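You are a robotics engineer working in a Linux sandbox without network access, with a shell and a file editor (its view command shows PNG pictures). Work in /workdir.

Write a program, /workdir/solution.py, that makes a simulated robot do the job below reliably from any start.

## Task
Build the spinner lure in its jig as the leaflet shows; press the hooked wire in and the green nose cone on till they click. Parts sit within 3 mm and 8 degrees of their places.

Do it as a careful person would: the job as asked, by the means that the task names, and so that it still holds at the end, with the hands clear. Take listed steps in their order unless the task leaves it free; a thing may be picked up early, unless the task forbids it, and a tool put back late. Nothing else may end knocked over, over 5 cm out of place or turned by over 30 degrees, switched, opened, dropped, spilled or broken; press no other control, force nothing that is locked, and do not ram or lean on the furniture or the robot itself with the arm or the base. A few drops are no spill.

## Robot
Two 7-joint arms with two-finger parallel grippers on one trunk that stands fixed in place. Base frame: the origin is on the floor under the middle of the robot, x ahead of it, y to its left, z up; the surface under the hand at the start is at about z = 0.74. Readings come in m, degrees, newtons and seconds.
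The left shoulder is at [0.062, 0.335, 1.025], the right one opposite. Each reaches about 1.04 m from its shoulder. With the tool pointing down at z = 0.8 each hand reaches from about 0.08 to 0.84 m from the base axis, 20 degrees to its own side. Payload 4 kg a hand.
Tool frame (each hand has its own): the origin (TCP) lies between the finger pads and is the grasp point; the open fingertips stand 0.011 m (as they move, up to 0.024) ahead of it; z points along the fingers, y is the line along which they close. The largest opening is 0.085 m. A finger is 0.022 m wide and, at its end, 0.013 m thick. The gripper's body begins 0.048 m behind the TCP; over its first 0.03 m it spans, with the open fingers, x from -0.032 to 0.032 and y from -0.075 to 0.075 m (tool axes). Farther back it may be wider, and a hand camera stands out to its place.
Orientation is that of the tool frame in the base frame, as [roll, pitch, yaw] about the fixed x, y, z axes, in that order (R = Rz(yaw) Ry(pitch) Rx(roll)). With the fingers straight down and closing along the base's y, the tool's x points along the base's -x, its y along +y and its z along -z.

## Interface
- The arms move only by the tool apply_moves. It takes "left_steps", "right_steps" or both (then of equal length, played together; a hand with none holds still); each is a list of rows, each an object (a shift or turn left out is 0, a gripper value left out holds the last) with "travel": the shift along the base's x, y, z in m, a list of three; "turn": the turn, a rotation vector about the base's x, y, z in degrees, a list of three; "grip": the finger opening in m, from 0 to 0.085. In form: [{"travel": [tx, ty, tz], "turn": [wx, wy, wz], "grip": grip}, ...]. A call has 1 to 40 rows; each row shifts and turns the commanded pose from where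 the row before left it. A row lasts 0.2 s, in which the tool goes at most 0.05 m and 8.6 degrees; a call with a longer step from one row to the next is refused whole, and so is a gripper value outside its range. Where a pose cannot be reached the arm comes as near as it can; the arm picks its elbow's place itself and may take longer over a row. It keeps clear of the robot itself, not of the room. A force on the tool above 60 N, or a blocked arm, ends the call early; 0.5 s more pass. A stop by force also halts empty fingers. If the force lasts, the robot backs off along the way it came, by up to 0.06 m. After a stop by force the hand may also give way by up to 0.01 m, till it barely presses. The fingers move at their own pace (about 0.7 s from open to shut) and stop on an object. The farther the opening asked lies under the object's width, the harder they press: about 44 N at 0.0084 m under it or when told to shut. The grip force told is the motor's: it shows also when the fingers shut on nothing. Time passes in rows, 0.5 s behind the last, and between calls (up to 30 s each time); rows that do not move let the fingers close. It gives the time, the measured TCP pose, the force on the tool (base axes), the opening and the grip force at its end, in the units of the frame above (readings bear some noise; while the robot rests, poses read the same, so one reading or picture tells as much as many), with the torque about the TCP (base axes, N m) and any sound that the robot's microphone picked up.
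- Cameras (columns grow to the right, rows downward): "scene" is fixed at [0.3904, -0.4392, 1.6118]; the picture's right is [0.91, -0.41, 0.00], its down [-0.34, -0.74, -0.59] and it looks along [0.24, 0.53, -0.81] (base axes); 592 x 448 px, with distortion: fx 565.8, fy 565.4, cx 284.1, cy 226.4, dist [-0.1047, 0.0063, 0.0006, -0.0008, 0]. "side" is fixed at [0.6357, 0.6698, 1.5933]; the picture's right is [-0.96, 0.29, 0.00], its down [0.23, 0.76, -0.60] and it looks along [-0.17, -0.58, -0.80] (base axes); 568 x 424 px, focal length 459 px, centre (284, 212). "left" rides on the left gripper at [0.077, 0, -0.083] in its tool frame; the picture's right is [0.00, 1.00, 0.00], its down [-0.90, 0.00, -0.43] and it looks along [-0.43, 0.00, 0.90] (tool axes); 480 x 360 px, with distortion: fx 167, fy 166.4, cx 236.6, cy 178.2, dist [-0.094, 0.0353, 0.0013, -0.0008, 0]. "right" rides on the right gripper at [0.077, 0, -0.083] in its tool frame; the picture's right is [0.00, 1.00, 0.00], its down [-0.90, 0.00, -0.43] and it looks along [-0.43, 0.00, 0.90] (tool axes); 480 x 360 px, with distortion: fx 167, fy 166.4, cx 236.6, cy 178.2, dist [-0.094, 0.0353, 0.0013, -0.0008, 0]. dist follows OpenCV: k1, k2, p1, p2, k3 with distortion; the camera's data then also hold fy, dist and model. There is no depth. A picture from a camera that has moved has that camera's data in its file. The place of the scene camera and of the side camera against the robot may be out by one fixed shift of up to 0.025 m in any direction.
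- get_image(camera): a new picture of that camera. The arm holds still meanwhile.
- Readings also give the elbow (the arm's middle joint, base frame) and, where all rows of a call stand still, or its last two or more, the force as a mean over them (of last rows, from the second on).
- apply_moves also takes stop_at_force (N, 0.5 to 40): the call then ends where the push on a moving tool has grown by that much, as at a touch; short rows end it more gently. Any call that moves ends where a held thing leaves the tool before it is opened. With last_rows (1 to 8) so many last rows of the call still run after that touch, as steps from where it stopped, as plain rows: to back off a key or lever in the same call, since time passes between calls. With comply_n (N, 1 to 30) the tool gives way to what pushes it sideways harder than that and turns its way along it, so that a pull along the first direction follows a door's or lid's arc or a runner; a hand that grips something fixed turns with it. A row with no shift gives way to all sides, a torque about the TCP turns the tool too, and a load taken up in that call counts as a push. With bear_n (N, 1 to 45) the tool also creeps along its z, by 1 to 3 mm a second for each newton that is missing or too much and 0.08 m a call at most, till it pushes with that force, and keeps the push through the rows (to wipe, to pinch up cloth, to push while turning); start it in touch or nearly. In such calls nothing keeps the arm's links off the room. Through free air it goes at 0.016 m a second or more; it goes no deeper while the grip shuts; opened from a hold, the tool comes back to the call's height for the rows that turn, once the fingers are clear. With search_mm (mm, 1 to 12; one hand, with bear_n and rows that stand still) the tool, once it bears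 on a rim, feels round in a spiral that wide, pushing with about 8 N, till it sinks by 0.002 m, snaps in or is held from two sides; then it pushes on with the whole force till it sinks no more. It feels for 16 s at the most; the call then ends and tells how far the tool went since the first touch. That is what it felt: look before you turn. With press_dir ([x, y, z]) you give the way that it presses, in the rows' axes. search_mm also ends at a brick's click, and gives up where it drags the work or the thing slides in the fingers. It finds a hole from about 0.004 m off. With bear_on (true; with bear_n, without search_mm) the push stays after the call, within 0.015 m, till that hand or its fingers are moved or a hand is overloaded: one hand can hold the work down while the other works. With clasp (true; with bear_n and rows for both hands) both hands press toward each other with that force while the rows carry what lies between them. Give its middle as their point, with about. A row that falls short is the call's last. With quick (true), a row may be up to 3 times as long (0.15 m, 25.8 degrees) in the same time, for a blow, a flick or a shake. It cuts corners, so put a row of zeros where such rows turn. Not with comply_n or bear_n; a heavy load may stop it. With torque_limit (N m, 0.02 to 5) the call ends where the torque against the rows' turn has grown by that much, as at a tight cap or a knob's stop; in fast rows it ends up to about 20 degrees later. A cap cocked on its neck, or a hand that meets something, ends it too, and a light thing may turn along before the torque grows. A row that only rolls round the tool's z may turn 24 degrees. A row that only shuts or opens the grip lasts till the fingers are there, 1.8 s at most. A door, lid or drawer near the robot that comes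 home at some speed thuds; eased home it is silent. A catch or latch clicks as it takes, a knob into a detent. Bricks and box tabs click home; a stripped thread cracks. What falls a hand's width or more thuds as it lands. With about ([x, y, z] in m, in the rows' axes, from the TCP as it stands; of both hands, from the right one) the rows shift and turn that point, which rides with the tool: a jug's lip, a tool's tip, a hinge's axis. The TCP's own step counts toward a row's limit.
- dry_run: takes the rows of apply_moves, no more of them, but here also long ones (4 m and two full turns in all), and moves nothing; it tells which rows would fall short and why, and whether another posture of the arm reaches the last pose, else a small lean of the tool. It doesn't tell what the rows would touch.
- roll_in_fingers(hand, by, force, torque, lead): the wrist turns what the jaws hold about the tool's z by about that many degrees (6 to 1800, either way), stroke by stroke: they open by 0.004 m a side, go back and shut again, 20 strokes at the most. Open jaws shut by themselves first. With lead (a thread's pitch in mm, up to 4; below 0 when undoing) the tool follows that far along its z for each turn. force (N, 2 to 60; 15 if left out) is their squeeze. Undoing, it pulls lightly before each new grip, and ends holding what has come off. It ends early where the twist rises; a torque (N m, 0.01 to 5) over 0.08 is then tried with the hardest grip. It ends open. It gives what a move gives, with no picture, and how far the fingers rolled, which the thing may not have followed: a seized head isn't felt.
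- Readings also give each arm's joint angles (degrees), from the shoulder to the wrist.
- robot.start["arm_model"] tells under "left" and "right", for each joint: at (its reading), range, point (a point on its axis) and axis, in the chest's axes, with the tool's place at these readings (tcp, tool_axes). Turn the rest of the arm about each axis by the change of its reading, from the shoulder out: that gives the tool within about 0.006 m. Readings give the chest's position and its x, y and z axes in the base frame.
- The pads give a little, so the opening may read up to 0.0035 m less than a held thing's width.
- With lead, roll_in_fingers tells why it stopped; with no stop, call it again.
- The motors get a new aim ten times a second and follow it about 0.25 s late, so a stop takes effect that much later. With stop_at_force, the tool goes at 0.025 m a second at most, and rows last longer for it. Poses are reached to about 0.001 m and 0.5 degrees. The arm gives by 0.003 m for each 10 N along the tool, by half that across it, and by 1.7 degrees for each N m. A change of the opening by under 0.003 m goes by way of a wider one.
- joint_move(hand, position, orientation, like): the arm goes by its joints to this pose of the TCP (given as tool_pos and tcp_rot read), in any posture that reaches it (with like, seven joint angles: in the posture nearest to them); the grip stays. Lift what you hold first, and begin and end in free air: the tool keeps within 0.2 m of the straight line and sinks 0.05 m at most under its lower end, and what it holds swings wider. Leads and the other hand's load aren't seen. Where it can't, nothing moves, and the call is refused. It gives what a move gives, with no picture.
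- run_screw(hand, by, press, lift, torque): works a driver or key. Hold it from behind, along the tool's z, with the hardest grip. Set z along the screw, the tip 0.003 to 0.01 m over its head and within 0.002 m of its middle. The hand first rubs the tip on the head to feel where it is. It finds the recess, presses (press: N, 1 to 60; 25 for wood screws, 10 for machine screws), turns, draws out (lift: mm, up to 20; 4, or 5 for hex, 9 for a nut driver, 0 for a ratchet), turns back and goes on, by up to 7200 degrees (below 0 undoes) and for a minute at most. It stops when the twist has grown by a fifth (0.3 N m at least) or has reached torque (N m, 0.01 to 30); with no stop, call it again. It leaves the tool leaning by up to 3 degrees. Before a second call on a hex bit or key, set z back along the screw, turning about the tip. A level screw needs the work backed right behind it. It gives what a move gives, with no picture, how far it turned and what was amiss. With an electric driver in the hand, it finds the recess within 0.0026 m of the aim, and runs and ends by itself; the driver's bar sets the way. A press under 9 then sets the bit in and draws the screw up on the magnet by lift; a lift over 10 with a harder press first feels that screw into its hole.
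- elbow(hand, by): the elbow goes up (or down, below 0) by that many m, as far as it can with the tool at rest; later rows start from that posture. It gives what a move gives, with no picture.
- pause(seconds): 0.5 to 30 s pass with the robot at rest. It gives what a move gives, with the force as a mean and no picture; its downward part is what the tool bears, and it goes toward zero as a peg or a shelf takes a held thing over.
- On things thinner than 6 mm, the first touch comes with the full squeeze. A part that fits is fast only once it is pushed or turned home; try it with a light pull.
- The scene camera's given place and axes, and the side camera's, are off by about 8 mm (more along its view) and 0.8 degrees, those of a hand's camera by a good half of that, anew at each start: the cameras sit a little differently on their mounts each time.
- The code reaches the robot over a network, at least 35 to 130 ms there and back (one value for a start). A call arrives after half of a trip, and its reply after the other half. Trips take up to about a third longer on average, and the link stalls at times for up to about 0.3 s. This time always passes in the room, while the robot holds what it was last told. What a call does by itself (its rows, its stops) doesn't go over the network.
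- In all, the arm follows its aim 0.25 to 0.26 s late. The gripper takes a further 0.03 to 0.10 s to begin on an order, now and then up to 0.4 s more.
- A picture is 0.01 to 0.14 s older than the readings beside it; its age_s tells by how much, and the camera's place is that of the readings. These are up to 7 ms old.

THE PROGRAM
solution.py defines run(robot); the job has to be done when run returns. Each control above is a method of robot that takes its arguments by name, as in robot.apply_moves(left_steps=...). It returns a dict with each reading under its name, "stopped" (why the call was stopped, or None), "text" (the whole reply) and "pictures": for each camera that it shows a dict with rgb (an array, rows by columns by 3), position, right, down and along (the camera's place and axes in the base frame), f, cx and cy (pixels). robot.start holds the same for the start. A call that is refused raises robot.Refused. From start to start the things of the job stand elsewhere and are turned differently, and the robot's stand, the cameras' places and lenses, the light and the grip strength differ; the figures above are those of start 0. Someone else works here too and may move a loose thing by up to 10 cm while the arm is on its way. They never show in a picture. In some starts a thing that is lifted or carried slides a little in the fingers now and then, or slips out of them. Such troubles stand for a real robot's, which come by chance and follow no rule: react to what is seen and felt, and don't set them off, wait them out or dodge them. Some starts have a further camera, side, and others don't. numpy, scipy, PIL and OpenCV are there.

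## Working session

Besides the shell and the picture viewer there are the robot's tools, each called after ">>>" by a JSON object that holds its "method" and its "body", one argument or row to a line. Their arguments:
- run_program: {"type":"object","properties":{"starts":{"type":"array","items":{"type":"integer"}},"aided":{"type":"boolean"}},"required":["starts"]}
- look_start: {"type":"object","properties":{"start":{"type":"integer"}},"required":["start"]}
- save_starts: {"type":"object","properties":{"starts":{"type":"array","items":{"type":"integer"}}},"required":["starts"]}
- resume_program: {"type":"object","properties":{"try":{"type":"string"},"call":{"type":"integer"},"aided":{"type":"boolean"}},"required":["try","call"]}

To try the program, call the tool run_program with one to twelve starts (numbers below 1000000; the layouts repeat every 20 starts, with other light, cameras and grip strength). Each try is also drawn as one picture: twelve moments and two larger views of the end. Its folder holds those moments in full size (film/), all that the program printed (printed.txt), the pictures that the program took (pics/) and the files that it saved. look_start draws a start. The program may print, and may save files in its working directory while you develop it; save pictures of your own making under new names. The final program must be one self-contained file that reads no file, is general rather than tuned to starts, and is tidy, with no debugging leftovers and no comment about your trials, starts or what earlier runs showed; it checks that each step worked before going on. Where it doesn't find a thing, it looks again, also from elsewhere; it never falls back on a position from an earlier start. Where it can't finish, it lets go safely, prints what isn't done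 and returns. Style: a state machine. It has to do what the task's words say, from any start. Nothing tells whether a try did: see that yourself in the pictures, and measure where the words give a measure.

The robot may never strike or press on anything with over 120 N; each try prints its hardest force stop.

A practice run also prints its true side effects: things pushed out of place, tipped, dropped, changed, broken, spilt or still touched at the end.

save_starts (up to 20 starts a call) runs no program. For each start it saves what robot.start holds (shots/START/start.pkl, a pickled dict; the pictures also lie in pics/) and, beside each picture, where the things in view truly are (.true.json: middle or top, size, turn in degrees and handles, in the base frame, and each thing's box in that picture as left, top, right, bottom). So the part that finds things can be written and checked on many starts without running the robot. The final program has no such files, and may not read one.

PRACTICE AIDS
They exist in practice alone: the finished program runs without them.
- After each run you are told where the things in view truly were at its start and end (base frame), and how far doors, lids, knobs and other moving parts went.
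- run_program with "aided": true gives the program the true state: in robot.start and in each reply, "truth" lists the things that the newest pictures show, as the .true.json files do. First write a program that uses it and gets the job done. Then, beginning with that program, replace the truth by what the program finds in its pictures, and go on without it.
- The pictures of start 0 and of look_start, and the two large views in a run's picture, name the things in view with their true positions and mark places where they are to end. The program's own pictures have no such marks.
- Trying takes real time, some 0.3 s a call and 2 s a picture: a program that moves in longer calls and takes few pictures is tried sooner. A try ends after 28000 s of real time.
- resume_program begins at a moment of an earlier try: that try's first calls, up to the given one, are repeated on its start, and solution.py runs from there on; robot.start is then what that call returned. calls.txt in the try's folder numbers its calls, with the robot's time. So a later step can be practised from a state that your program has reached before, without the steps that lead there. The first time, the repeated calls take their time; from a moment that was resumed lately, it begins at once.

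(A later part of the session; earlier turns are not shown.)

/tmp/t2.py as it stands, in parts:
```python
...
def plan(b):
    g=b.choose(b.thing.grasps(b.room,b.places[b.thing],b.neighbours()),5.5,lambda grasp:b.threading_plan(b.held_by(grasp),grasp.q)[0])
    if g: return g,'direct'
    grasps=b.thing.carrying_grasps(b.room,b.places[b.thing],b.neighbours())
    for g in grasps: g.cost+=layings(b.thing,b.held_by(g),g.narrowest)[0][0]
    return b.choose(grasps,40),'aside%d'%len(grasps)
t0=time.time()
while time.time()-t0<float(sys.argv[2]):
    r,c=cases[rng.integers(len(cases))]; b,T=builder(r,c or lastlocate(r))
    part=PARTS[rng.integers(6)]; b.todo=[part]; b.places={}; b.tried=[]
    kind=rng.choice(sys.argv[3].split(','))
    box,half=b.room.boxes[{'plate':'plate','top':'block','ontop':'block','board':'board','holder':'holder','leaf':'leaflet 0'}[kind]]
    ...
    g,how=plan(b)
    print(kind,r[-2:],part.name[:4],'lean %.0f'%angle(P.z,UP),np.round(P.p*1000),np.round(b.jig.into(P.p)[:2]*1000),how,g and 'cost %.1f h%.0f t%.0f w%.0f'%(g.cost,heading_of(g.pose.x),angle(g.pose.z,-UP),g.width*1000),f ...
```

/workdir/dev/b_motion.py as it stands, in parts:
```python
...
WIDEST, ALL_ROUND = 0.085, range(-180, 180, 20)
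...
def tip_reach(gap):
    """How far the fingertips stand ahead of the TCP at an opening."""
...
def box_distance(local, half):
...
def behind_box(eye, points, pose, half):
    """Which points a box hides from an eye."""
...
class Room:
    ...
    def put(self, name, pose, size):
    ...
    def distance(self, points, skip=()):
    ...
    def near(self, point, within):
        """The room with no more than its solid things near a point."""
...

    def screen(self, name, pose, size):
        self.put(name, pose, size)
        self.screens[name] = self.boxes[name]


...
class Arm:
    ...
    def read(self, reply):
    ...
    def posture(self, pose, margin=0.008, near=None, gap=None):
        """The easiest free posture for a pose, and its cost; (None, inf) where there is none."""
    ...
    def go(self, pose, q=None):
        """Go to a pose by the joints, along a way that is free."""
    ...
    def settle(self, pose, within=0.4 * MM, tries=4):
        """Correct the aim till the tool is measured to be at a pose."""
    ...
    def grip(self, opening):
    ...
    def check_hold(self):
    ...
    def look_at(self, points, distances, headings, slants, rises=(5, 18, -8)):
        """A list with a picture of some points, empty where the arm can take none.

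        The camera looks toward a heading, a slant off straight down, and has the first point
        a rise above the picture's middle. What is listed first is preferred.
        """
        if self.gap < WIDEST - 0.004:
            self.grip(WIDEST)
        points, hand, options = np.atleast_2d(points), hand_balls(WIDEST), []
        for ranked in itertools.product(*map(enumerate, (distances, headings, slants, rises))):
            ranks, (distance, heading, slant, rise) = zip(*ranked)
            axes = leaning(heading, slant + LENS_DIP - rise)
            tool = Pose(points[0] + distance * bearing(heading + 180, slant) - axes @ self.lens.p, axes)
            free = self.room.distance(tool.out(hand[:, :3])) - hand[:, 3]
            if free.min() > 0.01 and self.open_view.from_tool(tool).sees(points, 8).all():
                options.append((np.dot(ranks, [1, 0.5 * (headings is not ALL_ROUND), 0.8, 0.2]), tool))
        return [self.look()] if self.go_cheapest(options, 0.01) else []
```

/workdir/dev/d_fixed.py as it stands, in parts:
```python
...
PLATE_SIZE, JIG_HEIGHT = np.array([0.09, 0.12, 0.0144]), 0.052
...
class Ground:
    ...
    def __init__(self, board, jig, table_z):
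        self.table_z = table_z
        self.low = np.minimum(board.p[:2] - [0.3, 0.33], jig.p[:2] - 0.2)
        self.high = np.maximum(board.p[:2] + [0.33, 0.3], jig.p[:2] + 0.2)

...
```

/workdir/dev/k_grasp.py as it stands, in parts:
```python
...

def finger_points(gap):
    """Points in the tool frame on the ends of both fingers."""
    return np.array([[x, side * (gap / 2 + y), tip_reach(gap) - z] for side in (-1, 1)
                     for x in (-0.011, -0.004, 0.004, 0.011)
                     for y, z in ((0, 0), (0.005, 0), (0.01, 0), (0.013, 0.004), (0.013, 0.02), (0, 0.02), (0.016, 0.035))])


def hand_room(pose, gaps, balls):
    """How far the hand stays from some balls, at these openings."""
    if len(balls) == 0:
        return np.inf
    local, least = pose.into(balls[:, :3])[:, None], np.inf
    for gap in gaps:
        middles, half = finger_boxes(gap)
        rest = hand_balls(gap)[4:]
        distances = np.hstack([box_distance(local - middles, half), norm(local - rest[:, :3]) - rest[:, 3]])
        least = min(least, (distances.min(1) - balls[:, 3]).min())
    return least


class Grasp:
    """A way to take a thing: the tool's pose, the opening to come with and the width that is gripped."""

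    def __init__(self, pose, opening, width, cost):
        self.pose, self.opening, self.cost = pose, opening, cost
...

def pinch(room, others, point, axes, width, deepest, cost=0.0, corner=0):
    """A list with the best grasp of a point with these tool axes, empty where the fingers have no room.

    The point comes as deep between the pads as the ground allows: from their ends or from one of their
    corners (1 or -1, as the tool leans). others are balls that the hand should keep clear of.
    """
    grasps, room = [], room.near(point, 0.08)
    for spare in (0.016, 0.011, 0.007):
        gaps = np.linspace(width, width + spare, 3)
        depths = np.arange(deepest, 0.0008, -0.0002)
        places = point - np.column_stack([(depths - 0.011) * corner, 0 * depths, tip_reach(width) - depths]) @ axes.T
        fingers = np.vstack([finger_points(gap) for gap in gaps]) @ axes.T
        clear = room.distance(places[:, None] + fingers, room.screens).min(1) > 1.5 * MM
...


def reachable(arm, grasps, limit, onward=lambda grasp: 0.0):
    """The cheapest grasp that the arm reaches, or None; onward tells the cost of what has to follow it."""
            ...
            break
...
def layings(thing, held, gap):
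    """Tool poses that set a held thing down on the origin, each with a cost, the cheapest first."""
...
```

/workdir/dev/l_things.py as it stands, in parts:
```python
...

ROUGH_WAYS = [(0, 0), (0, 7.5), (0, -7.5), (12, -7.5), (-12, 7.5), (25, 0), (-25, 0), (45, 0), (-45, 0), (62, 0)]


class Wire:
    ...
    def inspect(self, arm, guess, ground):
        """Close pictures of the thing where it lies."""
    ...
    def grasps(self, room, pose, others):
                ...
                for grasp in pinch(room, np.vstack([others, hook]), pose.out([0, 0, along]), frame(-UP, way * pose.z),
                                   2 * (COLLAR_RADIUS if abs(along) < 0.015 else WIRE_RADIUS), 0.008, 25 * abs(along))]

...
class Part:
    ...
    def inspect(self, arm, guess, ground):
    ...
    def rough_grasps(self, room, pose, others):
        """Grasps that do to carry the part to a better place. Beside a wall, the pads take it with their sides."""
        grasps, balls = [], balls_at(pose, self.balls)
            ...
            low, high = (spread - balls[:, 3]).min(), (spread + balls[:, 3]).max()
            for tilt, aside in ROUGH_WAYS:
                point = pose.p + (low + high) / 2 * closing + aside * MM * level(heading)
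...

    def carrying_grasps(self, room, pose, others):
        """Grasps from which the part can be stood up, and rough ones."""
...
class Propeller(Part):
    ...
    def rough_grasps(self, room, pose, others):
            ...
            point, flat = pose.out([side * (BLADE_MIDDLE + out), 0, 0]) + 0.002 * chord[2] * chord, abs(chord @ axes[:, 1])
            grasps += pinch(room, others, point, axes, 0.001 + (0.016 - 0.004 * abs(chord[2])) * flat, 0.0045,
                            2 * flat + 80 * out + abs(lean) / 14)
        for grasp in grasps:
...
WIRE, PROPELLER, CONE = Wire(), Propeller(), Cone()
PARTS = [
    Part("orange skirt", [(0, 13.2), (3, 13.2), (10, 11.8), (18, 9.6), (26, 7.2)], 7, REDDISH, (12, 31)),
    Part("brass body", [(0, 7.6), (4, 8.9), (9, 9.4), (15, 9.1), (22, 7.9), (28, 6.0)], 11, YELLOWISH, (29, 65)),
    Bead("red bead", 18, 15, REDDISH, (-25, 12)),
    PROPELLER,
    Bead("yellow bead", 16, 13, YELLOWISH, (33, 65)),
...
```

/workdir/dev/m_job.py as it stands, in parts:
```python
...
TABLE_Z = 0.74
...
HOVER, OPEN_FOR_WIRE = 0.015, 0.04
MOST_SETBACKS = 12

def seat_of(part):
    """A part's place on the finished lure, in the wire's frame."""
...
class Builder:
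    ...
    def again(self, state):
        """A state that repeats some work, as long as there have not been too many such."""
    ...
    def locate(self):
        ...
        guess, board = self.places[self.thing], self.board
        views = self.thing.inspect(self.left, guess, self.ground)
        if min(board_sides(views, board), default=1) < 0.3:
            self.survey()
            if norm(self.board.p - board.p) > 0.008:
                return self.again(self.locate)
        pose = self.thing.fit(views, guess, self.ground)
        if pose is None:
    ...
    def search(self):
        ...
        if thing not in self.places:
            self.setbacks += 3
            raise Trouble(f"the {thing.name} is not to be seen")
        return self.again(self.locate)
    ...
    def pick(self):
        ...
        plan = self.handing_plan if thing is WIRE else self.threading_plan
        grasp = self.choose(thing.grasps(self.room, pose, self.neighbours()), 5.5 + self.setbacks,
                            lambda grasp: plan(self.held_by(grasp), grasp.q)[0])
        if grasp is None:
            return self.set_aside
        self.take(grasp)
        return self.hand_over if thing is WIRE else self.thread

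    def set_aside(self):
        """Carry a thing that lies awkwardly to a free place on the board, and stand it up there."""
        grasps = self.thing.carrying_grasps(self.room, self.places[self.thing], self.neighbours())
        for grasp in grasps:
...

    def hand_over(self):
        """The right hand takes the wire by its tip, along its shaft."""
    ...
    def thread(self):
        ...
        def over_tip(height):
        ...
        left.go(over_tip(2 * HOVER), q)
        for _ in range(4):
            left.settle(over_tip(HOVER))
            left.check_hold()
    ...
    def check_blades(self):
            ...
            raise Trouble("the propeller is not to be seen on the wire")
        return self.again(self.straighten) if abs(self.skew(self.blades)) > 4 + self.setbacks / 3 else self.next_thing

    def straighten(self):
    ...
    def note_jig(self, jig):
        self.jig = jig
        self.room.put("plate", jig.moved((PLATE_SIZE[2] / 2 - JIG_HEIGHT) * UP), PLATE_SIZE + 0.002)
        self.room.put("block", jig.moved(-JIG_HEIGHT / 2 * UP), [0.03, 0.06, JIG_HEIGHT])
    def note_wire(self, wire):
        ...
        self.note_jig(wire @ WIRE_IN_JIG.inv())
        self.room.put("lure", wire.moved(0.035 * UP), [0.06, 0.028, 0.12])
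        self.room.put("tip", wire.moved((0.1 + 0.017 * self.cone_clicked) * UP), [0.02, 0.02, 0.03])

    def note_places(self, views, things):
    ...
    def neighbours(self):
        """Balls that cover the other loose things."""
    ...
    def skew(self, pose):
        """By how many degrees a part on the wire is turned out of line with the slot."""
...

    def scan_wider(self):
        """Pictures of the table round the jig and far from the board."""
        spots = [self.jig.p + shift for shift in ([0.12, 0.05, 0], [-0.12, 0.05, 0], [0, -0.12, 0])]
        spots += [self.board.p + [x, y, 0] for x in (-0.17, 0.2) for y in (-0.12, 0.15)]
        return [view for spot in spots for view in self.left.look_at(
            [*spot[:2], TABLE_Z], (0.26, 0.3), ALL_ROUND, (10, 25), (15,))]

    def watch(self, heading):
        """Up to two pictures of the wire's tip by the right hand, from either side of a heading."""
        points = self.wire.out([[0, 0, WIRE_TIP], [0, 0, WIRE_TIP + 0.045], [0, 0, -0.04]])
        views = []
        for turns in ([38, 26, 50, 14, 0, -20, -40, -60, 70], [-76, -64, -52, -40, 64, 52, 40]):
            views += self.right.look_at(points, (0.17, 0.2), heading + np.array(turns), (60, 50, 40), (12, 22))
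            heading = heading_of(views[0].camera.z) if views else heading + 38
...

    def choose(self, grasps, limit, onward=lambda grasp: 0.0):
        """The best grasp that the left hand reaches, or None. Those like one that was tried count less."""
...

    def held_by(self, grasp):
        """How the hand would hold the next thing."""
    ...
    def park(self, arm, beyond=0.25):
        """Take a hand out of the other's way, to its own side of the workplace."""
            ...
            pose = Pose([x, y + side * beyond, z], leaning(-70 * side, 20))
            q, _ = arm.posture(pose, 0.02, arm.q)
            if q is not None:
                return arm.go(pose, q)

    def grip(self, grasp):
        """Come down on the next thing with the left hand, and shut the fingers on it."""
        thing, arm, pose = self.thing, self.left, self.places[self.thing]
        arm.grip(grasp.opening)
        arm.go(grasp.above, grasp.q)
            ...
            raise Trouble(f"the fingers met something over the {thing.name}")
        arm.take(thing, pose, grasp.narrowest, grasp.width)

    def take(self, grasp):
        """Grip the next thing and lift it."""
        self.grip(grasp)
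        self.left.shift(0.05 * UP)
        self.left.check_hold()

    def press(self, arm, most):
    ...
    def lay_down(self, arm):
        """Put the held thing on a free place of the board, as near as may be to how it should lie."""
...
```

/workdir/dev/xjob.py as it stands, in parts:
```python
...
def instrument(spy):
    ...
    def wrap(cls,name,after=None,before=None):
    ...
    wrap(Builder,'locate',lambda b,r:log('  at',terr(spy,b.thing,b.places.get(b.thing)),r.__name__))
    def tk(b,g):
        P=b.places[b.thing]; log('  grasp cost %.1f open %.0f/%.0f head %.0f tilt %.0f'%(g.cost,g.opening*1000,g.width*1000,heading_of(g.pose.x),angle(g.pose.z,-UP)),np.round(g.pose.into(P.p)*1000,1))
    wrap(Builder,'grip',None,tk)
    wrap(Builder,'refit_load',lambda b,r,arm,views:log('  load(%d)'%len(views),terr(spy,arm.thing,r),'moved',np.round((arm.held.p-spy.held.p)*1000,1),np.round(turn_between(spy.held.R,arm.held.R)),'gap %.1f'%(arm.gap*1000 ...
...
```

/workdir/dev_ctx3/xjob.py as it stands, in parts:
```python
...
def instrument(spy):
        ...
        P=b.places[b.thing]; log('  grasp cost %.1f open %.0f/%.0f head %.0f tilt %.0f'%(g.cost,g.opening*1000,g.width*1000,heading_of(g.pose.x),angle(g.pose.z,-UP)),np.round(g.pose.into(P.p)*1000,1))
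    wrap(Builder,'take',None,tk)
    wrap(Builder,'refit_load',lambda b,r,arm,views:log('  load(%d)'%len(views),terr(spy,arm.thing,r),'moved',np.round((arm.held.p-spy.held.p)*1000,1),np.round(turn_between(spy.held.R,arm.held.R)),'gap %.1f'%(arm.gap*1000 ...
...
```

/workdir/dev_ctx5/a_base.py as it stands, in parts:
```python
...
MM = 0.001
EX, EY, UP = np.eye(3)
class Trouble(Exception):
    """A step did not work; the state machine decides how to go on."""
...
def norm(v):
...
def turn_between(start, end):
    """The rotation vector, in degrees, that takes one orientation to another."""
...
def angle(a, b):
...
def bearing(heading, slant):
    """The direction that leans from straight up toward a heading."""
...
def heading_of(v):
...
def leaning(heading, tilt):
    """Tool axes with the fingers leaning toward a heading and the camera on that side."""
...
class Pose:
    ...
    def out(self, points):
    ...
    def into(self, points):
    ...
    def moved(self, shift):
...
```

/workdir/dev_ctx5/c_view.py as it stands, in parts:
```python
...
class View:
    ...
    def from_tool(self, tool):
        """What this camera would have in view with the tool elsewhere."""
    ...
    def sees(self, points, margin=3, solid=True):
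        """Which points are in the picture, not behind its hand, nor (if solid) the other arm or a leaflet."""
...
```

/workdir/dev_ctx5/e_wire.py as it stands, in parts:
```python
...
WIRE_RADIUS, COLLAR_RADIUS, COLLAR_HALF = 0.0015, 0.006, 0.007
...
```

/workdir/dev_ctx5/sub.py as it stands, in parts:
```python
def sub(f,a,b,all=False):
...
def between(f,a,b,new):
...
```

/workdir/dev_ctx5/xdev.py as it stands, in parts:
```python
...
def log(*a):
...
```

```bash
cd /workdir/dev; python3 - <<'E'
exec(open('/workdir/dev/sub.py').read())
between('k_grasp.py','def finger_points(gap):','def hand_room','''def finger_points(gap):
    """Points in the tool frame on the ends of both fingers."""
    end = [(x, y, 0) for x in np.linspace(-0.011, 0.011, 7) for y in (0, 0.005, 0.01)]
    flanks = [(x, y, z) for x in (-0.011, 0, 0.011) for y, z in ((0.013, 0.004), (0.013, 0.02), (0, 0.02), (0.016, 0.035))]
    return np.array([[x, side * (gap / 2 + y), tip_reach(gap) - z] for side in (-1, 1) for x, y, z in end + flanks])


def pad_spots(deepest, corner=False):
    """Spots on the pads (off their middle, and back from their ends) down their middle or toward a corner."""
    depths = np.arange(deepest, 0.0008, -0.0002)
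    return np.column_stack([(depths - 0.011) * corner, depths])


def inset(spots):
    """How far spots lie within the pads."""
    return np.minimum(0.011 - np.abs(spots[..., 0]), spots[..., 1])


ANY_SPOTS = np.array([(aside, depth) for aside in (0, 3, -3, 5, -5, 7, -7, 8, -8, 9, -9)
                      for depth in (8, 6, 5, 4, 3.3, 2.7, 2.1, 1.5, 1)]) * MM
ANY_SPOTS = ANY_SPOTS[np.argsort(-inset(ANY_SPOTS).round(5), kind="stable")]


''')
between('k_grasp.py','def pinch(','def reachable','''def pinch(room, others, point, axes, width, spots, cost=0.0):
    """A list with the best grasp of a point with these tool axes, empty where the fingers have no room.

    The point comes to the first of some spots on the pads that the room allows. others are balls
    that the hand should keep clear of.
    """
    grasps, room = [], room.near(point, 0.06 + width / 2)
    places = point - np.column_stack([spots[:, 0], np.zeros(len(spots)), tip_reach(width) - spots[:, 1]]) @ axes.T
    for spare, more in ((0.016, 0), (0.011, 0.6), (0.007, 1.1)):
        if grasps and grasps[-1].cost < cost + more:
            break
        gaps = np.linspace(width, width + spare, 3)
        fingers = np.vstack([finger_points(gap) for gap in gaps]) @ axes.T
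        clear = room.distance(places[:, None] + fingers, room.screens).min(1) > 1.5 * MM
        if clear.any():
            pose, hold = Pose(places[clear.argmax()], axes), inset(spots[clear.argmax()])
            free = min(hand_room(pose, gaps, others), room.distance(pose.p + fingers).min() + 0.0025, 0.004)
            grasps.append(Grasp(pose, width + spare, width,
                                cost + more + 10 * max(1 - hold / 0.004, 0) ** 2 + 6 * (1 - free / 0.004) ** 2))
    return sorted(grasps, key=lambda grasp: grasp.cost)[:1]


''')
sub('l_things.py','''else WIRE_RADIUS), 0.008, 25 * abs(along))]''','''else WIRE_RADIUS), pad_spots(0.008),
                                   25 * abs(along))]''')
sub('l_things.py','''axes, width, deepest,
                                    cost + more + 6 * abs(axes[2, 1]), corner=1)''','''axes, width, pad_spots(deepest, True),
                                    cost + more + 6 * abs(axes[2, 1]))''')
sub('l_things.py','''* flat, 0.0045,
                            2 * flat + 80 * out + abs(lean) / 14)''','''* flat,
                            pad_spots(0.0045), 2 * flat + 80 * out + abs(lean) / 14)''')
between('l_things.py','''            for tilt, aside in ROUGH_WAYS:''','    def carrying_grasps(self, room','''            for tilt in (0, 10, -10, 17, -17, 30, -30, 45, -45, 55, 63):
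                grasps += pinch(room, others, pose.p + (low + high) / 2 * closing, leaning(heading, tilt), high - low,
                                ANY_SPOTS, 1 + self.slipperiness * min(slope, 1.3 - slope))
        for grasp in grasps:
            grasp.narrowest = min(grasp.width, self.width, 2 * self.half)
        return grasps

''')
sub('l_things.py','''ROUGH_WAYS = [(0, 0), (0, 7.5), (0, -7.5), (12, -7.5), (-12, 7.5), (25, 0), (-25, 0), (45, 0), (-45, 0), (62, 0)]

''','')
sub('l_things.py',"a better place. Beside a wall, the pads take it with their sides.","a better place.")
sub('m_job.py','''* UP), PLATE_SIZE + 0.002)''','''* UP), PLATE_SIZE - 0.001)''')
sub('m_job.py','''        self.room.put("lure", wire.moved(0.035 * UP), [0.06, 0.028, 0.12])
        self.room.put("tip", wire.moved((0.1 + 0.017 * self.cone_clicked) * UP), [0.02, 0.02, 0.03])
''','''        cone = 0.017 * self.cone_clicked
        self.room.put("hook", wire @ Pose([0.008, 0, 0.005]), [0.044, 0.028, 0.06])
        self.room.put("shaft", wire.moved((0.075 + cone / 2) * UP), [0.02, 0.02, 0.08 + cone])
        if PROPELLER not in self.todo[1:]:
            self.room.put("blades", wire @ seat_of(PROPELLER), [0.06, 0.028, 0.022])
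''')
E
python3 - <<'E'
s=open('/tmp/t2.py').read()
s=s.replace("b.tried=[]\n","b.tried=[]; b.room.boxes.pop('lure'); b.room.boxes.pop('tip'); b.todo=PARTS[PARTS.index(part):]; b.note_wire(b.wire)\n")
s=s.replace("    return b.choose(grasps,40),'aside%d'%len(grasps)\n","""    for arm,limit in ((b.left,14),(b.right,14),(b.left,40),(b.right,40)):
        if arm is b.right and not hasattr(b,'pk'):
            b.pk=1; b.left.q=b.left.posture(Pose([.38,b.board.p[1]+.25,1.0],leaning(-70,20)),.02)[0]
        g=reachable(arm,grasps,limit)
        if g: break
    return g,'%s%d'%(arm.side,len(grasps))
""")
s=s.replace("t%.0f w%.0f'%(g.cost,heading_of(g.pose.x),angle(g.pose.z,-UP),g.width*1000)","t%.0f w%.0f in%.1f'%(g.cost,heading_of(g.pose.x),angle(g.pose.z,-UP),g.width*1000,1000*inset(np.array([g.pose.into(P.p)[0],tip_reach(g.width)-g.pose.into(P.p)[2]])))")
open('/tmp/t2.py','w').write(s)
E
cat > /tmp/mc.sh <<'E'
(python3 /tmp/t2.py 1 $1 $2 > /tmp/o1.txt 2>&1 &  python3 /tmp/t2.py 2 $1 $3 > /tmp/o2.txt 2>&1; wait); cat /tmp/o1.txt /tmp/o2.txt | awk '{n[$1]++; if($0~/None/)f[$1]++} END{for(k in n)print k,n[k],f[k]}'; cat /tmp/o1.txt /tmp/o2.txt | grep -E "None|cost (1[4-9]|[23][0-9])\.|Error" | sort | head -60
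E
sh /tmp/mc.sh 300 plate,top,ontop plate
```

```text
ontop 14 2
plate 42 3
top 7 3
ontop 51 oran lean 103 [ 442. -242.  765.] [ 30. -28.] right147 cost 15.0 h-170 t17 w26 in5.0
ontop 76 nose lean 92 [ 324. -170.  762.] [-36.  46.] left288 cost 16.8 h-170 t30 w14 in3.3
ontop 76 prop lean 0 [ 392. -224.  762.] [32. -8.] right14 None
ontop 76 prop lean 85 [ 393. -201.  763.] [33. 15.] right12 None
ontop 79 nose lean 92 [ 372. -238.  762.] [-40. -23.] left168 cost 19.1 h-20 t63 w28 in4.0
plate 51 bras lean 95 [ 356. -204.  749.] [-54.  12.] left52 cost 20.5 h180 t17 w31 in2.7
plate 70 nose lean 92 [ 506. -147.  747.] [-4. 69.] left44 cost 17.2 h-90 t55 w28 in2.1
plate 70 red  lean 98 [ 564. -183.  749.] [53. 33.] right53 cost 16.2 h0 t17 w18 in2.7
plate 73 bras lean 95 [ 305. -188.  749.] [-56. -22.] left60 cost 19.9 h170 t10 w31 in3.0
plate 73 yell lean 115 [ 413. -184.  749.] [ 52. -20.] left47 cost 14.6 h10 t17 w16 in1.0
plate 76 nose lean 92 [ 411. -241.  747.] [ 51. -26.] right14 None
plate 76 oran lean 103 [ 403. -286.  751.] [ 43. -71.] left192 cost 19.4 h-90 t10 w32 in8.0
plate 76 prop lean 85 [ 415. -205.  748.] [55. 11.] right2 None
plate 76 red  lean 117 [ 333. -284.  750.] [-27. -69.] right71 cost 15.1 h100 t10 w19 in3.0
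plate 76 red  lean 79 [ 362. -284.  749.] [  2. -68.] right52 cost 17.4 h90 t55 w18 in3.3
plate 76 red  lean 92 [ 307. -263.  749.] [-53. -48.] left81 cost 17.1 h10 t10 w18 in4.0
plate 77 nose lean 92 [ 483. -385.  747.] [-27. -70.] right68 cost 14.3 h90 t55 w25 in3.3
plate 77 prop lean 32 [ 510. -226.  748.] [ 1. 88.] right12 None
plate 77 yell lean 81 [ 518. -247.  748.] [ 8. 68.] left46 cost 14.0 h-90 t55 w17 in2.1
plate 79 bras lean 95 [ 358. -240.  749.] [-53. -24.] left41 cost 19.0 h180 t10 w31 in4.0
plate 79 oran lean 103 [ 467. -204.  751.] [56. 10.] right66 cost 20.1 h0 t17 w32 in5.0
plate 79 yell lean 65 [ 402. -283.  749.] [-10. -67.] right46 cost 16.6 h-80 t10 w17 in2.0
top 51 bras lean 95 [ 438. -212.  764.] [28.  1.] right43 cost 22.3 h0 t30 w30 in2.1
top 51 yell lean 104 [ 412. -176.  763.] [ 3. 38.] right20 None
top 51 yell lean 117 [ 419. -176.  763.] [10. 38.] right35 None
top 70 red  lean 0 [ 488. -228.  763.] [-23. -12.] right25 None
top 73 oran lean 103 [ 346. -124.  765.] [-14.  41.] left148 cost 19.0 h130 t30 w30 in4.0
top 79 bras lean 95 [ 400. -177.  764.] [-11.  38.] left91 cost 16.8 h-50 t63 w30 in1.5
```

```bash
cd /workdir/dev; python3 - <<'E'
exec(open('/workdir/dev/sub.py').read())
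f='m_job.py'
sub(f,'MOST_SETBACKS = 12','MOST_SETBACKS = 24')
sub(f,'''        views = self.thing.inspect(self.left, guess, self.ground)
        if min(''','''        views = self.thing.inspect(self.left, guess, self.ground)
        if len(views) < 2:
            self.park(self.left)
            views += self.thing.inspect(self.right, guess, self.ground)
            self.park(self.right)
        if min(''')
sub(f,'''            self.setbacks += 3
''','''            self.setbacks += 6
''')
sub(f,'''        grasp = self.choose(thing.grasps(self.room, pose, self.neighbours()), 5.5 + self.setbacks,
                            lambda grasp: plan(self.held_by(grasp), grasp.q)[0])
        if grasp is None:
            return self.set_aside
        self.take(grasp)
''','''        grasp = reachable(self.left, self.fresh(thing.grasps(self.room, pose, self.neighbours())),
                          5.5 + 1.5 * len(self.tried), lambda grasp: plan(self.held_by(grasp), grasp.q)[0])
        if grasp is None:
            return self.set_aside
        self.take(self.left, grasp)
''')
between(f,'''        grasps = self.thing.carrying_grasps(''','    def hand_over','''        grasps = self.fresh(self.thing.carrying_grasps(self.room, self.places[self.thing], self.neighbours()))
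        for grasp in grasps:
            grasp.cost += layings(self.thing, self.held_by(grasp), grasp.narrowest)[0][0]
        for limit, arm in itertools.product((14, 40), self.arms):
            self.park(arm.other)
            grasp = reachable(arm, grasps, limit)
            if grasp is not None:
                self.take(arm, grasp)
                self.lay_down(arm)
                self.park(self.right)
                return self.again(self.locate)
        self.setbacks += 6
        raise Trouble(f"the fingers have no way to the {self.thing.name}")

''')
between(f,'    def choose(','    def held_by','''    def fresh(self, grasps):
        """The grasps, with a higher cost for those like one that was tried."""
        for grasp, tried in itertools.product(grasps, self.tried):
            grasp.cost += 2 * (norm(grasp.pose.p - tried.p) < 0.012 and norm(turn_between(grasp.pose.R, tried.R)) < 25)
        return grasps

''')
sub(f,'''    def grip(self, grasp):
        """Come down on the next thing with the left hand, and shut the fingers on it."""
        thing, arm, pose = self.thing, self.left, self.places[self.thing]
''','''    def take(self, arm, grasp):
        """Come down on the next thing, shut the fingers on it and lift it."""
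        thing, pose = self.thing, self.places[self.thing]
''')
sub(f,'''        arm.take(thing, pose, grasp.narrowest, grasp.width)

    def take(self, grasp):
        """Grip the next thing and lift it."""
        self.grip(grasp)
        self.left.shift(0.05 * UP)
        self.left.check_hold()
''','''        arm.take(thing, pose, grasp.narrowest, grasp.width)
        arm.shift(0.05 * UP)
        arm.check_hold()
''')
sub(f,'''            q, _ = arm.posture(pose, 0.02, arm.q)
            if q is not None:
                return arm.go(pose, q)
''','''            if norm(arm.pose.p - pose.p) < 0.01:
                return
            q, _ = arm.posture(pose, 0.02, arm.q)
            if q is not None:
                return arm.go(pose, q)
''')
between(f,'    def scan_wider(','    def watch(','''    def scan_wider(self):
        """Pictures of the table round the jig and far from the board, by both hands."""
        views = []
        for arm, middle, shifts in ((self.left, self.board.p, itertools.product((-0.17, 0.2), (-0.12, 0.15))),
                                    (self.left, self.jig.p, ((0.12, 0.05), (-0.12, 0.05))),
                                    (self.right, self.jig.p, ((0.13, -0.03), (0, -0.15), (-0.13, -0.06)))):
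            self.park(arm.other)
            for shift in shifts:
                views += arm.look_at([*(middle[:2] + shift), TABLE_Z], (0.26, 0.3), ALL_ROUND, (10, 25), (15,))
        self.park(self.right)
        return views

''')
sub(f,'''        for _ in range(4):
            left.settle(over_tip(HOVER))''','''        for _ in range(3):
            left.settle(over_tip(HOVER))''')
sub(f,'''        return self.again(self.straighten) if abs(self.skew(self.blades)) > 4 + self.setbacks / 3 else self.next_thing
''','''        in_line = abs(self.skew(self.blades)) < 4 + min(self.setbacks / 4, 2.5)
        return self.next_thing if in_line else self.again(self.straighten)
''')
sub('d_fixed.py','jig.p[:2] - 0.2)','jig.p[:2] - [0.2, 0.27])')
sub('b_motion.py','''    def screen(self, name, pose, size):''','''    def hides(self, eye, point):
        """Whether a point lies behind the jig or the board's wooden block."""
        return any(behind_box(eye, point, pose, half) and box_distance(pose.into(point), half) > 0
                   for name, (pose, half) in self.boxes.items() if name in ("plate", "block", "holder"))

    def screen(self, name, pose, size):''')
sub('b_motion.py','''            tool = Pose(points[0] + distance * bearing(heading + 180, slant) - axes @ self.lens.p, axes)
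            free = self.room.distance(tool.out(hand[:, :3])) - hand[:, 3]
            if free.min() > 0.01 and self.open_view.from_tool(tool).sees(points, 8).all():
''','''            eye = points[0] + distance * bearing(heading + 180, slant)
            tool = Pose(eye - axes @ self.lens.p, axes)
            free = (self.room.distance(tool.out(hand[:, :3])) - hand[:, 3]).min()
            if free > 0.01 and not self.room.hides(eye, points[0]) and self.open_view.from_tool(tool).sees(points, 8).all():
''')
sub('xjob.py','''    def tk(b,g):
        P=b.places[b.thing]; log('  grasp cost''','''    def tk(b,a,g):
        P=b.places[b.thing]; log('  grasp',a.side[0],'cost''')
sub('xjob.py',"wrap(Builder,'grip',None,tk)","wrap(Builder,'take',None,tk)")
E
sed -i "s/g=b.choose(b.thing.grasps(b.room,b.places\[b.thing\],b.neighbours()),5.5,/g=reachable(b.left,b.thing.grasps(b.room,b.places[b.thing],b.neighbours()),5.5,/" /tmp/t2.py
sh build.sh xdev.py xjob.py; grep -n "RESUME=" xjob.py; cp -r /workdir/dev /workdir/dev_ctx6
```

```text
85:RESUME=None
```

>>> {"method": "run_program", "body": {
  "starts": [70,51,20,80,81,82],
  "aided": true
}}

```text
start 70: the program crashed; ended at 353 s after 180 calls; force stops 0; side effects: none; picture: runs/025_start70/film.png
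truly, at the start (base frame, m): lure skirt middle [0.663, 0.026, 0.753], turned -14.0 degrees; brass lure body middle [0.521, 0.086, 0.763], turned -129.0 degrees; red bead middle [0.368, 0.216, 0.747], turned 113.0 degrees; lure propeller middle [0.47, 0.125, 0.756], turned -8.0 degrees; yellow bead middle [0.623, 0.046, 0.755], turned -93.0 degrees; hooked wire middle [0.676, 0.301, 0.746], turned -34.0 degrees; nose cone middle [0.667, 0.174, 0.754], turned -54.0 degrees; lure jig middle [0.51, -0.215, 0.766], turned -90.0 degrees; lure parts board middle [0.52, 0.145, 0.761], turned -90.0 degrees; lure leaflet middle [0.851, -0.034, 0.873], turned -104.0 degrees; red beaded hook middle [0.609, -0.512, 0.756], turned -76.0 degrees; yellow beaded hook middle [0.427, -0.508, 0.756], turned -82.0 degrees; blue beaded hook middle [0.512, -0.525, 0.756], turned -96.0 degrees
truly, at the end (base frame, m): lure skirt middle [0.51, -0.202, 0.837], turned -104.0 degrees; brass lure body middle [0.572, -0.209, 0.75], turned -174.0 degrees; red bead middle [0.368, 0.216, 0.747], turned 113.0 degrees; lure propeller middle [0.47, 0.125, 0.756], turned -8.0 degrees; yellow bead middle [0.623, 0.046, 0.755], turned -93.0 degrees; hooked wire middle [0.51, -0.213, 0.843], turned -90.0 degrees; nose cone middle [0.667, 0.174, 0.754], turned -54.0 degrees; yellow beaded hook middle [0.427, -0.508, 0.756], turned -82.0 degrees; blue beaded hook middle [0.512, -0.525, 0.756], turned -96.0 degrees; yellow rig braid middle [0.441, -0.613, 0.75]; lure jig middle [0.51, -0.215, 0.766], turned -90.0 degrees; blue rig braid middle [0.521, -0.628, 0.75]; rig parts board middle [0.52, -0.625, 0.747], turned -90.0 degrees; red beaded hook middle [0.609, -0.512, 0.756], turned -76.0 degrees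; yellow lead weight middle [0.446, -0.697, 0.757], turned -104.0 degrees; red rig braid middle [0.608, -0.619, 0.75]
The hooked wire is in place.
The orange skirt is in place.
Setback: the left arm was stopped: stopped (left hand): the held thing left the tool; the commanded pose is now the measured one.
Traceback (most recent call last):
  File "solution.py", line 2597, in run
    try: b.run()
         ~~~~~^^
  File "solution.py", line 1827, in run
    state = state()
  File "solution.py", line 2552, in g
    try: return f(self)
                ~^^^^^^
  File "solution.py", line 1903, in search
    self.note_places([view for heading in (-90, -20, 50) for view in self.left.look_at(
    ~~~~~~~~~~~~~~~~^^^^^^^^^^^^^^^^^^^^^^^^^^^^^^^^^^^^^^^^^^^^^^^^^^^^^^^^^^^^^^^^^^^
  File "solution.py", line 2542, in g
    r=f(self,*a,**k)
  File "solution.py", line 2165, in note_places
    pose = thing.find(views, self.ground)
  File "solution.py", line 1612, in find
    return next((pose for pose, share in find_round(views, self, ground)
                                         ~~~~~~~~~~^^^^^^^^^^^^^^^^^^^^^
  File "solution.py", line 1283, in find_round
    spots = blur(mosaic(views, part.coloured, grid), 3)
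                 ~~~~~~^^^^^^^^^^^^^^^^^^^^^^^^^^^^
  File "solution.py", line 789, in mosaic
    return (total / (count + least)).astype(np.float32)
           ^^^^^^^^^^^^^^^^^^^^^^^^^^^^^^^^
AttributeError: 'float' object has no attribute 'astype'

start 51: the program crashed; ended at 671 s after 334 calls; force stops 0; side effects: none; picture: runs/025_start51/film.png
truly, at the start (base frame, m): lure skirt middle [0.593, 0.202, 0.753], turned -178.0 degrees; brass lure body middle [0.28, 0.266, 0.754], turned 154.0 degrees; red bead middle [0.351, 0.178, 0.757], turned 11.0 degrees; lure propeller middle [0.52, 0.124, 0.756], turned 168.0 degrees; yellow bead middle [0.522, -0.028, 0.748], turned 69.0 degrees; hooked wire middle [0.408, -0.016, 0.748], turned 111.0 degrees; nose cone middle [0.391, 0.055, 0.763], turned 36.0 degrees; lure jig middle [0.41, -0.215, 0.766], turned -90.0 degrees; lure parts board middle [0.42, 0.145, 0.761], turned -90.0 degrees; red beaded hook middle [0.509, -0.512, 0.756], turned -76.0 degrees; lure leaflet middle [0.758, 0.029, 0.873], turned -79.0 degrees; blue beaded hook middle [0.412, -0.526, 0.756], turned -96.0 degrees; yellow beaded hook middle [0.327, -0.508, 0.756], turned -82.0 degrees
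truly, at the end (base frame, m): lure skirt middle [0.411, -0.202, 0.837], turned 164.0 degrees; brass lure body middle [0.41, -0.202, 0.864], turned -134.0 degrees; red bead middle [0.512, -0.433, 0.747], turned 1.0 degrees; lure propeller middle [0.537, 0.1, 0.747], turned -163.0 degrees; yellow bead middle [0.606, 0.018, 0.748], turned 154.0 degrees; hooked wire middle [0.41, -0.213, 0.843], turned -92.0 degrees; nose cone middle [0.539, 0.044, 0.747], turned 98.0 degrees; blue beaded hook middle [0.412, -0.526, 0.756], turned -96.0 degrees; yellow beaded hook middle [0.327, -0.508, 0.756], turned -82.0 degrees; red beaded hook middle [0.509, -0.512, 0.756], turned -76.0 degrees; lure jig middle [0.41, -0.215, 0.766], turned -90.0 degrees; yellow rig braid middle [0.341, -0.613, 0.75]; blue rig braid middle [0.421, -0.628, 0.75]; rig parts board middle [0.42, -0.625, 0.747], turned -90.0 degrees; red rig braid middle [0.508, -0.619, 0.75]; yellow lead weight middle [0.346, -0.697, 0.757], turned -104.0 degrees
The hooked wire is in place.
Setback: the left arm was stopped: stopped (left hand): the held thing left the tool; the commanded pose is now the measured one.
The orange skirt is in place.
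Setback: the left arm was stopped: stopped (left hand): the held thing left the tool; the commanded pose is now the measured one.
The brass body is in place.
Setback: the left arm was stopped: stopped (left hand): the held thing left the tool; the commanded pose is now the measured one.
Traceback (most recent call last):
  File "solution.py", line 2597, in run
    try: b.run()
         ~~~~~^^
  File "solution.py", line 1827, in run
    state = state()
  File "solution.py", line 2552, in g
    try: return f(self)
                ~^^^^^^
  File "solution.py", line 1903, in search
    self.note_places([view for heading in (-90, -20, 50) for view in self.left.look_at(
    ~~~~~~~~~~~~~~~~^^^^^^^^^^^^^^^^^^^^^^^^^^^^^^^^^^^^^^^^^^^^^^^^^^^^^^^^^^^^^^^^^^^
  File "solution.py", line 2542, in g
    r=f(self,*a,**k)
  File "solution.py", line 2165, in note_places
    pose = thing.find(views, self.ground)
  File "solution.py", line 1612, in find
    return next((pose for pose, share in find_round(views, self, ground)
                                         ~~~~~~~~~~^^^^^^^^^^^^^^^^^^^^^
  File "solution.py", line 1283, in find_round
    spots = blur(mosaic(views, part.coloured, grid), 3)
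                 ~~~~~~^^^^^^^^^^^^^^^^^^^^^^^^^^^^
  File "solution.py", line 789, in mosaic
    return (total / (count + least)).astype(np.float32)
           ^^^^^^^^^^^^^^^^^^^^^^^^^^^^^^^^
AttributeError: 'float' object has no attribute 'astype'

start 20: the program crashed; ended at 643 s after 358 calls; force stops 0; side effects: lure yellow on the floor; picture: runs/025_start20/film.png
truly, at the start (base frame, m): lure skirt middle [0.514, 0.304, 0.762], turned -109.0 degrees; brass lure body middle [0.547, 0.376, 0.763], turned 143.0 degrees; red bead middle [0.463, 0.431, 0.747], turned 52.0 degrees; lure propeller middle [0.577, 0.426, 0.747], turned -157.0 degrees; yellow bead middle [0.542, 0.058, 0.746], turned -83.0 degrees; hooked wire middle [0.404, 0.323, 0.75], turned 66.0 degrees; nose cone middle [0.669, 0.253, 0.754], turned -156.0 degrees; lure parts board middle [0.52, 0.245, 0.761], turned -90.0 degrees; lure jig middle [0.51, -0.115, 0.766], turned -90.0 degrees
truly, at the end (base frame, m): lure skirt middle [0.51, -0.102, 0.837], turned -107.0 degrees; brass lure body middle [0.51, -0.102, 0.864], turned 109.0 degrees; red bead middle [0.51, -0.102, 0.886], turned 51.0 degrees; lure propeller middle [0.511, -0.102, 0.9], turned -89.0 degrees; yellow bead middle [0.192, -0.162, 0.006], turned 156.0 degrees; hooked wire middle [0.51, -0.113, 0.843], turned -90.0 degrees; nose cone middle [0.669, 0.253, 0.754], turned -156.0 degrees; yellow beaded hook middle [0.427, -0.408, 0.756], turned -82.0 degrees; blue beaded hook middle [0.512, -0.425, 0.756], turned -96.0 degrees; yellow rig braid middle [0.441, -0.513, 0.75]; lure jig middle [0.51, -0.115, 0.766], turned -90.0 degrees; rig parts board middle [0.52, -0.525, 0.747], turned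 -90.0 degrees; red beaded hook middle [0.609, -0.412, 0.756], turned -76.0 degrees; yellow lead weight middle [0.446, -0.597, 0.757], turned -104.0 degrees; red rig braid middle [0.608, -0.519, 0.75]; blue lead weight middle [0.52, -0.622, 0.757], turned -80.0 degrees
The hooked wire is in place.
The orange skirt is in place.
The brass body is in place.
The red bead is in place.
The propeller is in place.
Setback: the left arm was stopped: stopped (left hand): the held thing left the tool; the commanded pose is now the measured one.
Traceback (most recent call last):
  File "solution.py", line 2597, in run
    try: b.run()
         ~~~~~^^
  File "solution.py", line 1827, in run
    state = state()
  File "solution.py", line 2552, in g
    try: return f(self)
                ~^^^^^^
  File "solution.py", line 1903, in search
    self.note_places([view for heading in (-90, -20, 50) for view in self.left.look_at(
    ~~~~~~~~~~~~~~~~^^^^^^^^^^^^^^^^^^^^^^^^^^^^^^^^^^^^^^^^^^^^^^^^^^^^^^^^^^^^^^^^^^^
  File "solution.py", line 2542, in g
    r=f(self,*a,**k)
  File "solution.py", line 2165, in note_places
    pose = thing.find(views, self.ground)
  File "solution.py", line 1612, in find
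    return next((pose for pose, share in find_round(views, self, ground)
                                         ~~~~~~~~~~^^^^^^^^^^^^^^^^^^^^^
  File "solution.py", line 1283, in find_round
    spots = blur(mosaic(views, part.coloured, grid), 3)
                 ~~~~~~^^^^^^^^^^^^^^^^^^^^^^^^^^^^
  File "solution.py", line 789, in mosaic
    return (total / (count + least)).astype(np.float32)
           ^^^^^^^^^^^^^^^^^^^^^^^^^^^^^^^^
AttributeError: 'float' object has no attribute 'astype'

start 80: the program ran to its end; ended at 993 s after 551 calls; force stops 0; side effects: none; picture: runs/025_start80/film.png
truly, at the start (base frame, m): lure skirt middle [0.514, 0.304, 0.762], turned -109.0 degrees; brass lure body middle [0.547, 0.376, 0.763], turned 143.0 degrees; red bead middle [0.463, 0.431, 0.747], turned 52.0 degrees; lure propeller middle [0.577, 0.426, 0.747], turned -157.0 degrees; yellow bead middle [0.542, 0.058, 0.746], turned -83.0 degrees; hooked wire middle [0.404, 0.323, 0.75], turned 66.0 degrees; nose cone middle [0.669, 0.253, 0.754], turned -156.0 degrees; lure jig middle [0.51, -0.115, 0.766], turned -90.0 degrees; lure parts board middle [0.52, 0.245, 0.761], turned -90.0 degrees
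truly, at the end (base frame, m): lure skirt middle [0.51, -0.102, 0.837], turned -107.0 degrees; brass lure body middle [0.51, -0.102, 0.864], turned -103.0 degrees; red bead middle [0.51, -0.102, 0.885], turned 50.0 degrees; lure propeller middle [0.51, -0.101, 0.9], turned 89.0 degrees; yellow bead middle [0.51, -0.102, 0.913], turned -68.0 degrees; hooked wire middle [0.51, -0.113, 0.843], turned -90.0 degrees; nose cone middle [0.51, -0.102, 0.935], turned 91.0 degrees; yellow beaded hook middle [0.427, -0.408, 0.756], turned -82.0 degrees; blue beaded hook middle [0.512, -0.425, 0.756], turned -96.0 degrees; yellow rig braid middle [0.441, -0.513, 0.75]; rig parts board middle [0.52, -0.525, 0.747], turned -90.0 degrees; red beaded hook middle [0.609, -0.412, 0.756], turned -76.0 degrees; yellow lead weight middle [0.446, -0.597, 0.757], turned -104.0 degrees; red rig braid middle [0.608, -0.519, 0.75]; lure jig middle [0.51, -0.115, 0.766], turned -90.0 degrees; lure parts board middle [0.52, 0.245, 0.761], turned -90.0 degrees
The hooked wire is in place.
The orange skirt is in place.
The brass body is in place.
The red bead is in place.
The propeller is in place.
The yellow bead is in place.
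Setback: the left arm was stopped: stopped (left hand): the held thing left the tool; the commanded pose is now the measured one.
Setback: the left hand has no proper hold of the nose cone.
The nose cone is in place.
The lure is built.

start 81: the program ran to its end; ended at 867 s after 466 calls; force stops 0; side effects: none; picture: runs/025_start81/film.png
truly, at the start (base frame, m): lure skirt middle [0.314, 0.326, 0.762], turned -31.0 degrees; brass lure body middle [0.374, 0.26, 0.763], turned 177.0 degrees; red bead middle [0.5, 0.006, 0.747], turned 163.0 degrees; lure propeller middle [0.362, 0.011, 0.747], turned -167.0 degrees; yellow bead middle [0.49, 0.275, 0.746], turned 77.0 degrees; hooked wire middle [0.592, 0.219, 0.743], turned -100.0 degrees; nose cone middle [0.3, 0.251, 0.763], turned 173.0 degrees; lure jig middle [0.36, -0.165, 0.766], turned -90.0 degrees; lure parts board middle [0.332, 0.212, 0.761], turned -83.0 degrees; lure leaflet middle [0.709, -0.085, 0.873], turned -93.0 degrees
truly, at the end (base frame, m): lure skirt middle [0.361, -0.151, 0.837], turned 45.0 degrees; brass lure body middle [0.361, -0.151, 0.864], turned -165.0 degrees; red bead middle [0.36, -0.151, 0.885], turned 163.0 degrees; lure propeller middle [0.361, -0.152, 0.9], turned 90.0 degrees; yellow bead middle [0.36, -0.151, 0.913], turned 77.0 degrees; hooked wire middle [0.361, -0.162, 0.843], turned -91.0 degrees; nose cone middle [0.361, -0.151, 0.935], turned -87.0 degrees; blue beaded hook middle [0.362, -0.476, 0.756], turned -96.0 degrees; red beaded hook middle [0.459, -0.462, 0.756], turned -76.0 degrees; yellow beaded hook middle [0.277, -0.458, 0.756], turned -82.0 degrees; blue rig braid middle [0.37, -0.578, 0.75]; rig parts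 board middle [0.37, -0.575, 0.747], turned -90.0 degrees; red rig braid middle [0.458, -0.569, 0.75]; yellow rig braid middle [0.29, -0.563, 0.75]; yellow lead weight middle [0.296, -0.647, 0.757], turned -104.0 degrees; lure jig middle [0.361, -0.164, 0.766], turned -89.0 degrees
The hooked wire is in place.
The orange skirt is in place.
The brass body is in place.
The red bead is in place.
Setback: the left arm was stopped: stopped (left hand): the held thing left the tool; the commanded pose is now the measured one.
The propeller is in place.
The yellow bead is in place.
The nose cone is in place.
The lure is built.

start 82: the program ran to its end; ended at 654 s after 384 calls; force stops 0; side effects: none; picture: runs/025_start82/film.png
truly, at the start (base frame, m): lure skirt middle [0.405, 0.281, 0.753], turned -21.0 degrees; brass lure body middle [0.463, 0.193, 0.763], turned 112.0 degrees; red bead middle [0.523, 0.246, 0.747], turned -123.0 degrees; lure propeller middle [0.482, 0.122, 0.756], turned 89.0 degrees; yellow bead middle [0.586, -0.055, 0.746], turned 74.0 degrees; hooked wire middle [0.385, 0.015, 0.752], turned -145.0 degrees; nose cone middle [0.271, 0.119, 0.763], turned -86.0 degrees; lure jig middle [0.41, -0.265, 0.766], turned -90.0 degrees; lure parts board middle [0.374, 0.059, 0.761], turned -90.0 degrees; lure leaflet middle [0.715, -0.009, 0.873], turned -88.0 degrees
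truly, at the end (base frame, m): lure skirt middle [0.411, -0.251, 0.837], turned 7.0 degrees; brass lure body middle [0.41, -0.252, 0.864], turned 168.0 degrees; red bead middle [0.411, -0.251, 0.885], turned -124.0 degrees; lure propeller middle [0.411, -0.251, 0.9], turned 92.0 degrees; yellow bead middle [0.411, -0.252, 0.913], turned -2.0 degrees; hooked wire middle [0.411, -0.262, 0.843], turned -89.0 degrees; nose cone middle [0.41, -0.251, 0.935], turned 89.0 degrees; blue beaded hook middle [0.413, -0.576, 0.756], turned -96.0 degrees; yellow beaded hook middle [0.327, -0.558, 0.756], turned -82.0 degrees; red beaded hook middle [0.509, -0.562, 0.756], turned -76.0 degrees; yellow rig braid middle [0.341, -0.663, 0.75]; blue rig braid middle [0.421, -0.678, 0.75]; rig parts board middle [0.42, -0.675, 0.747], turned -90.0 degrees; yellow lead weight middle [0.346, -0.747, 0.757], turned -104.0 degrees; lure jig middle [0.411, -0.264, 0.766], turned -90.0 degrees; lure parts board middle [0.374, 0.059, 0.761], turned -90.0 degrees
The hooked wire is in place.
The orange skirt is in place.
The brass body is in place.
The red bead is in place.
The propeller is in place.
The yellow bead is in place.
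The nose cone is in place.
The lure is built.
```

```bash
cd /workdir/runs; for s in 70 51 20; do echo == $s; grep -v "^ *File\|^    [a-z~^]* *[~^]" 025_start$s/log.txt | grep -B3 -A8 "left the tool" | tail -14 | cut -c1-150; done
```

```text
== 70
  grasp l cost 0.0 open 35/19 head -105 tilt 38 [-2.8  0.  14.8]
  gap 18.8 [-0.1  0.6 -0.2]
thread:brass body c171 p35 t329 cpu37
  !! the left arm was stopped: stopped (left hand): the held thing left the tool; the commanded pose is now the measured one
recover:brass body c172 p35 t332 cpu38
locate:brass body c174 p35 t339 cpu38
  at [-49.9  35.6 238.9] tilt 0/90 search
search:brass body c179 p37 t353 cpu39
    no view left [ 0.522 -0.173  0.74 ] [ -90 -115  -65]
    no view left [ 0.522 -0.173  0.74 ] [-20 -45   5]
    no view left [ 0.522 -0.173  0.74 ] [50 25 75]
Traceback (most recent call last):
== 51
pick:brass body c215 p47 t453 cpu50
--
  shaft 3 [ 0.8 -0.5 -0. ] dir 2.4 tilt 0.0 roll 0
  load(3) [-0.4  0.3  0.5] tilt 63/56 moved [-1.5 -0.  -0.2] [ 0. 61. 12.] gap 17.2
thread:red bead c301 p65 t594 cpu57
  !! the left arm was stopped: stopped (left hand): the held thing left the tool; the commanded pose is now the measured one
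recover:red bead c302 p65 t597 cpu57
check:red bead c305 p65 t606 cpu57
    unseen red bead
  seated None None None
  shaft 3 [ 0.6 -0.1 -0. ] dir 2.4 tilt 0.0 roll 0
    unseen red bead
  seated None None None
locate:red bead c314 p70 t620 cpu58
== 20
  grasp l cost 0.2 open 32/16 head -105 tilt 38 [-7.6 -0.  20.2]
  gap 15.3 [ 0.   1.  -1.1]
thread:yellow bead c340 p66 t607 cpu56
  !! the left arm was stopped: stopped (left hand): the held thing left the tool; the commanded pose is now the measured one
recover:yellow bead c342 p66 t611 cpu56
check:yellow bead c344 p66 t616 cpu56
    unseen yellow bead
  seated None None None
  shaft 3 [ 0.4 -0.3 -0. ] dir 0.5 tilt 0.0 roll 0
    unseen yellow bead
  seated None None None
locate:yellow bead c353 p71 t631 cpu57
```

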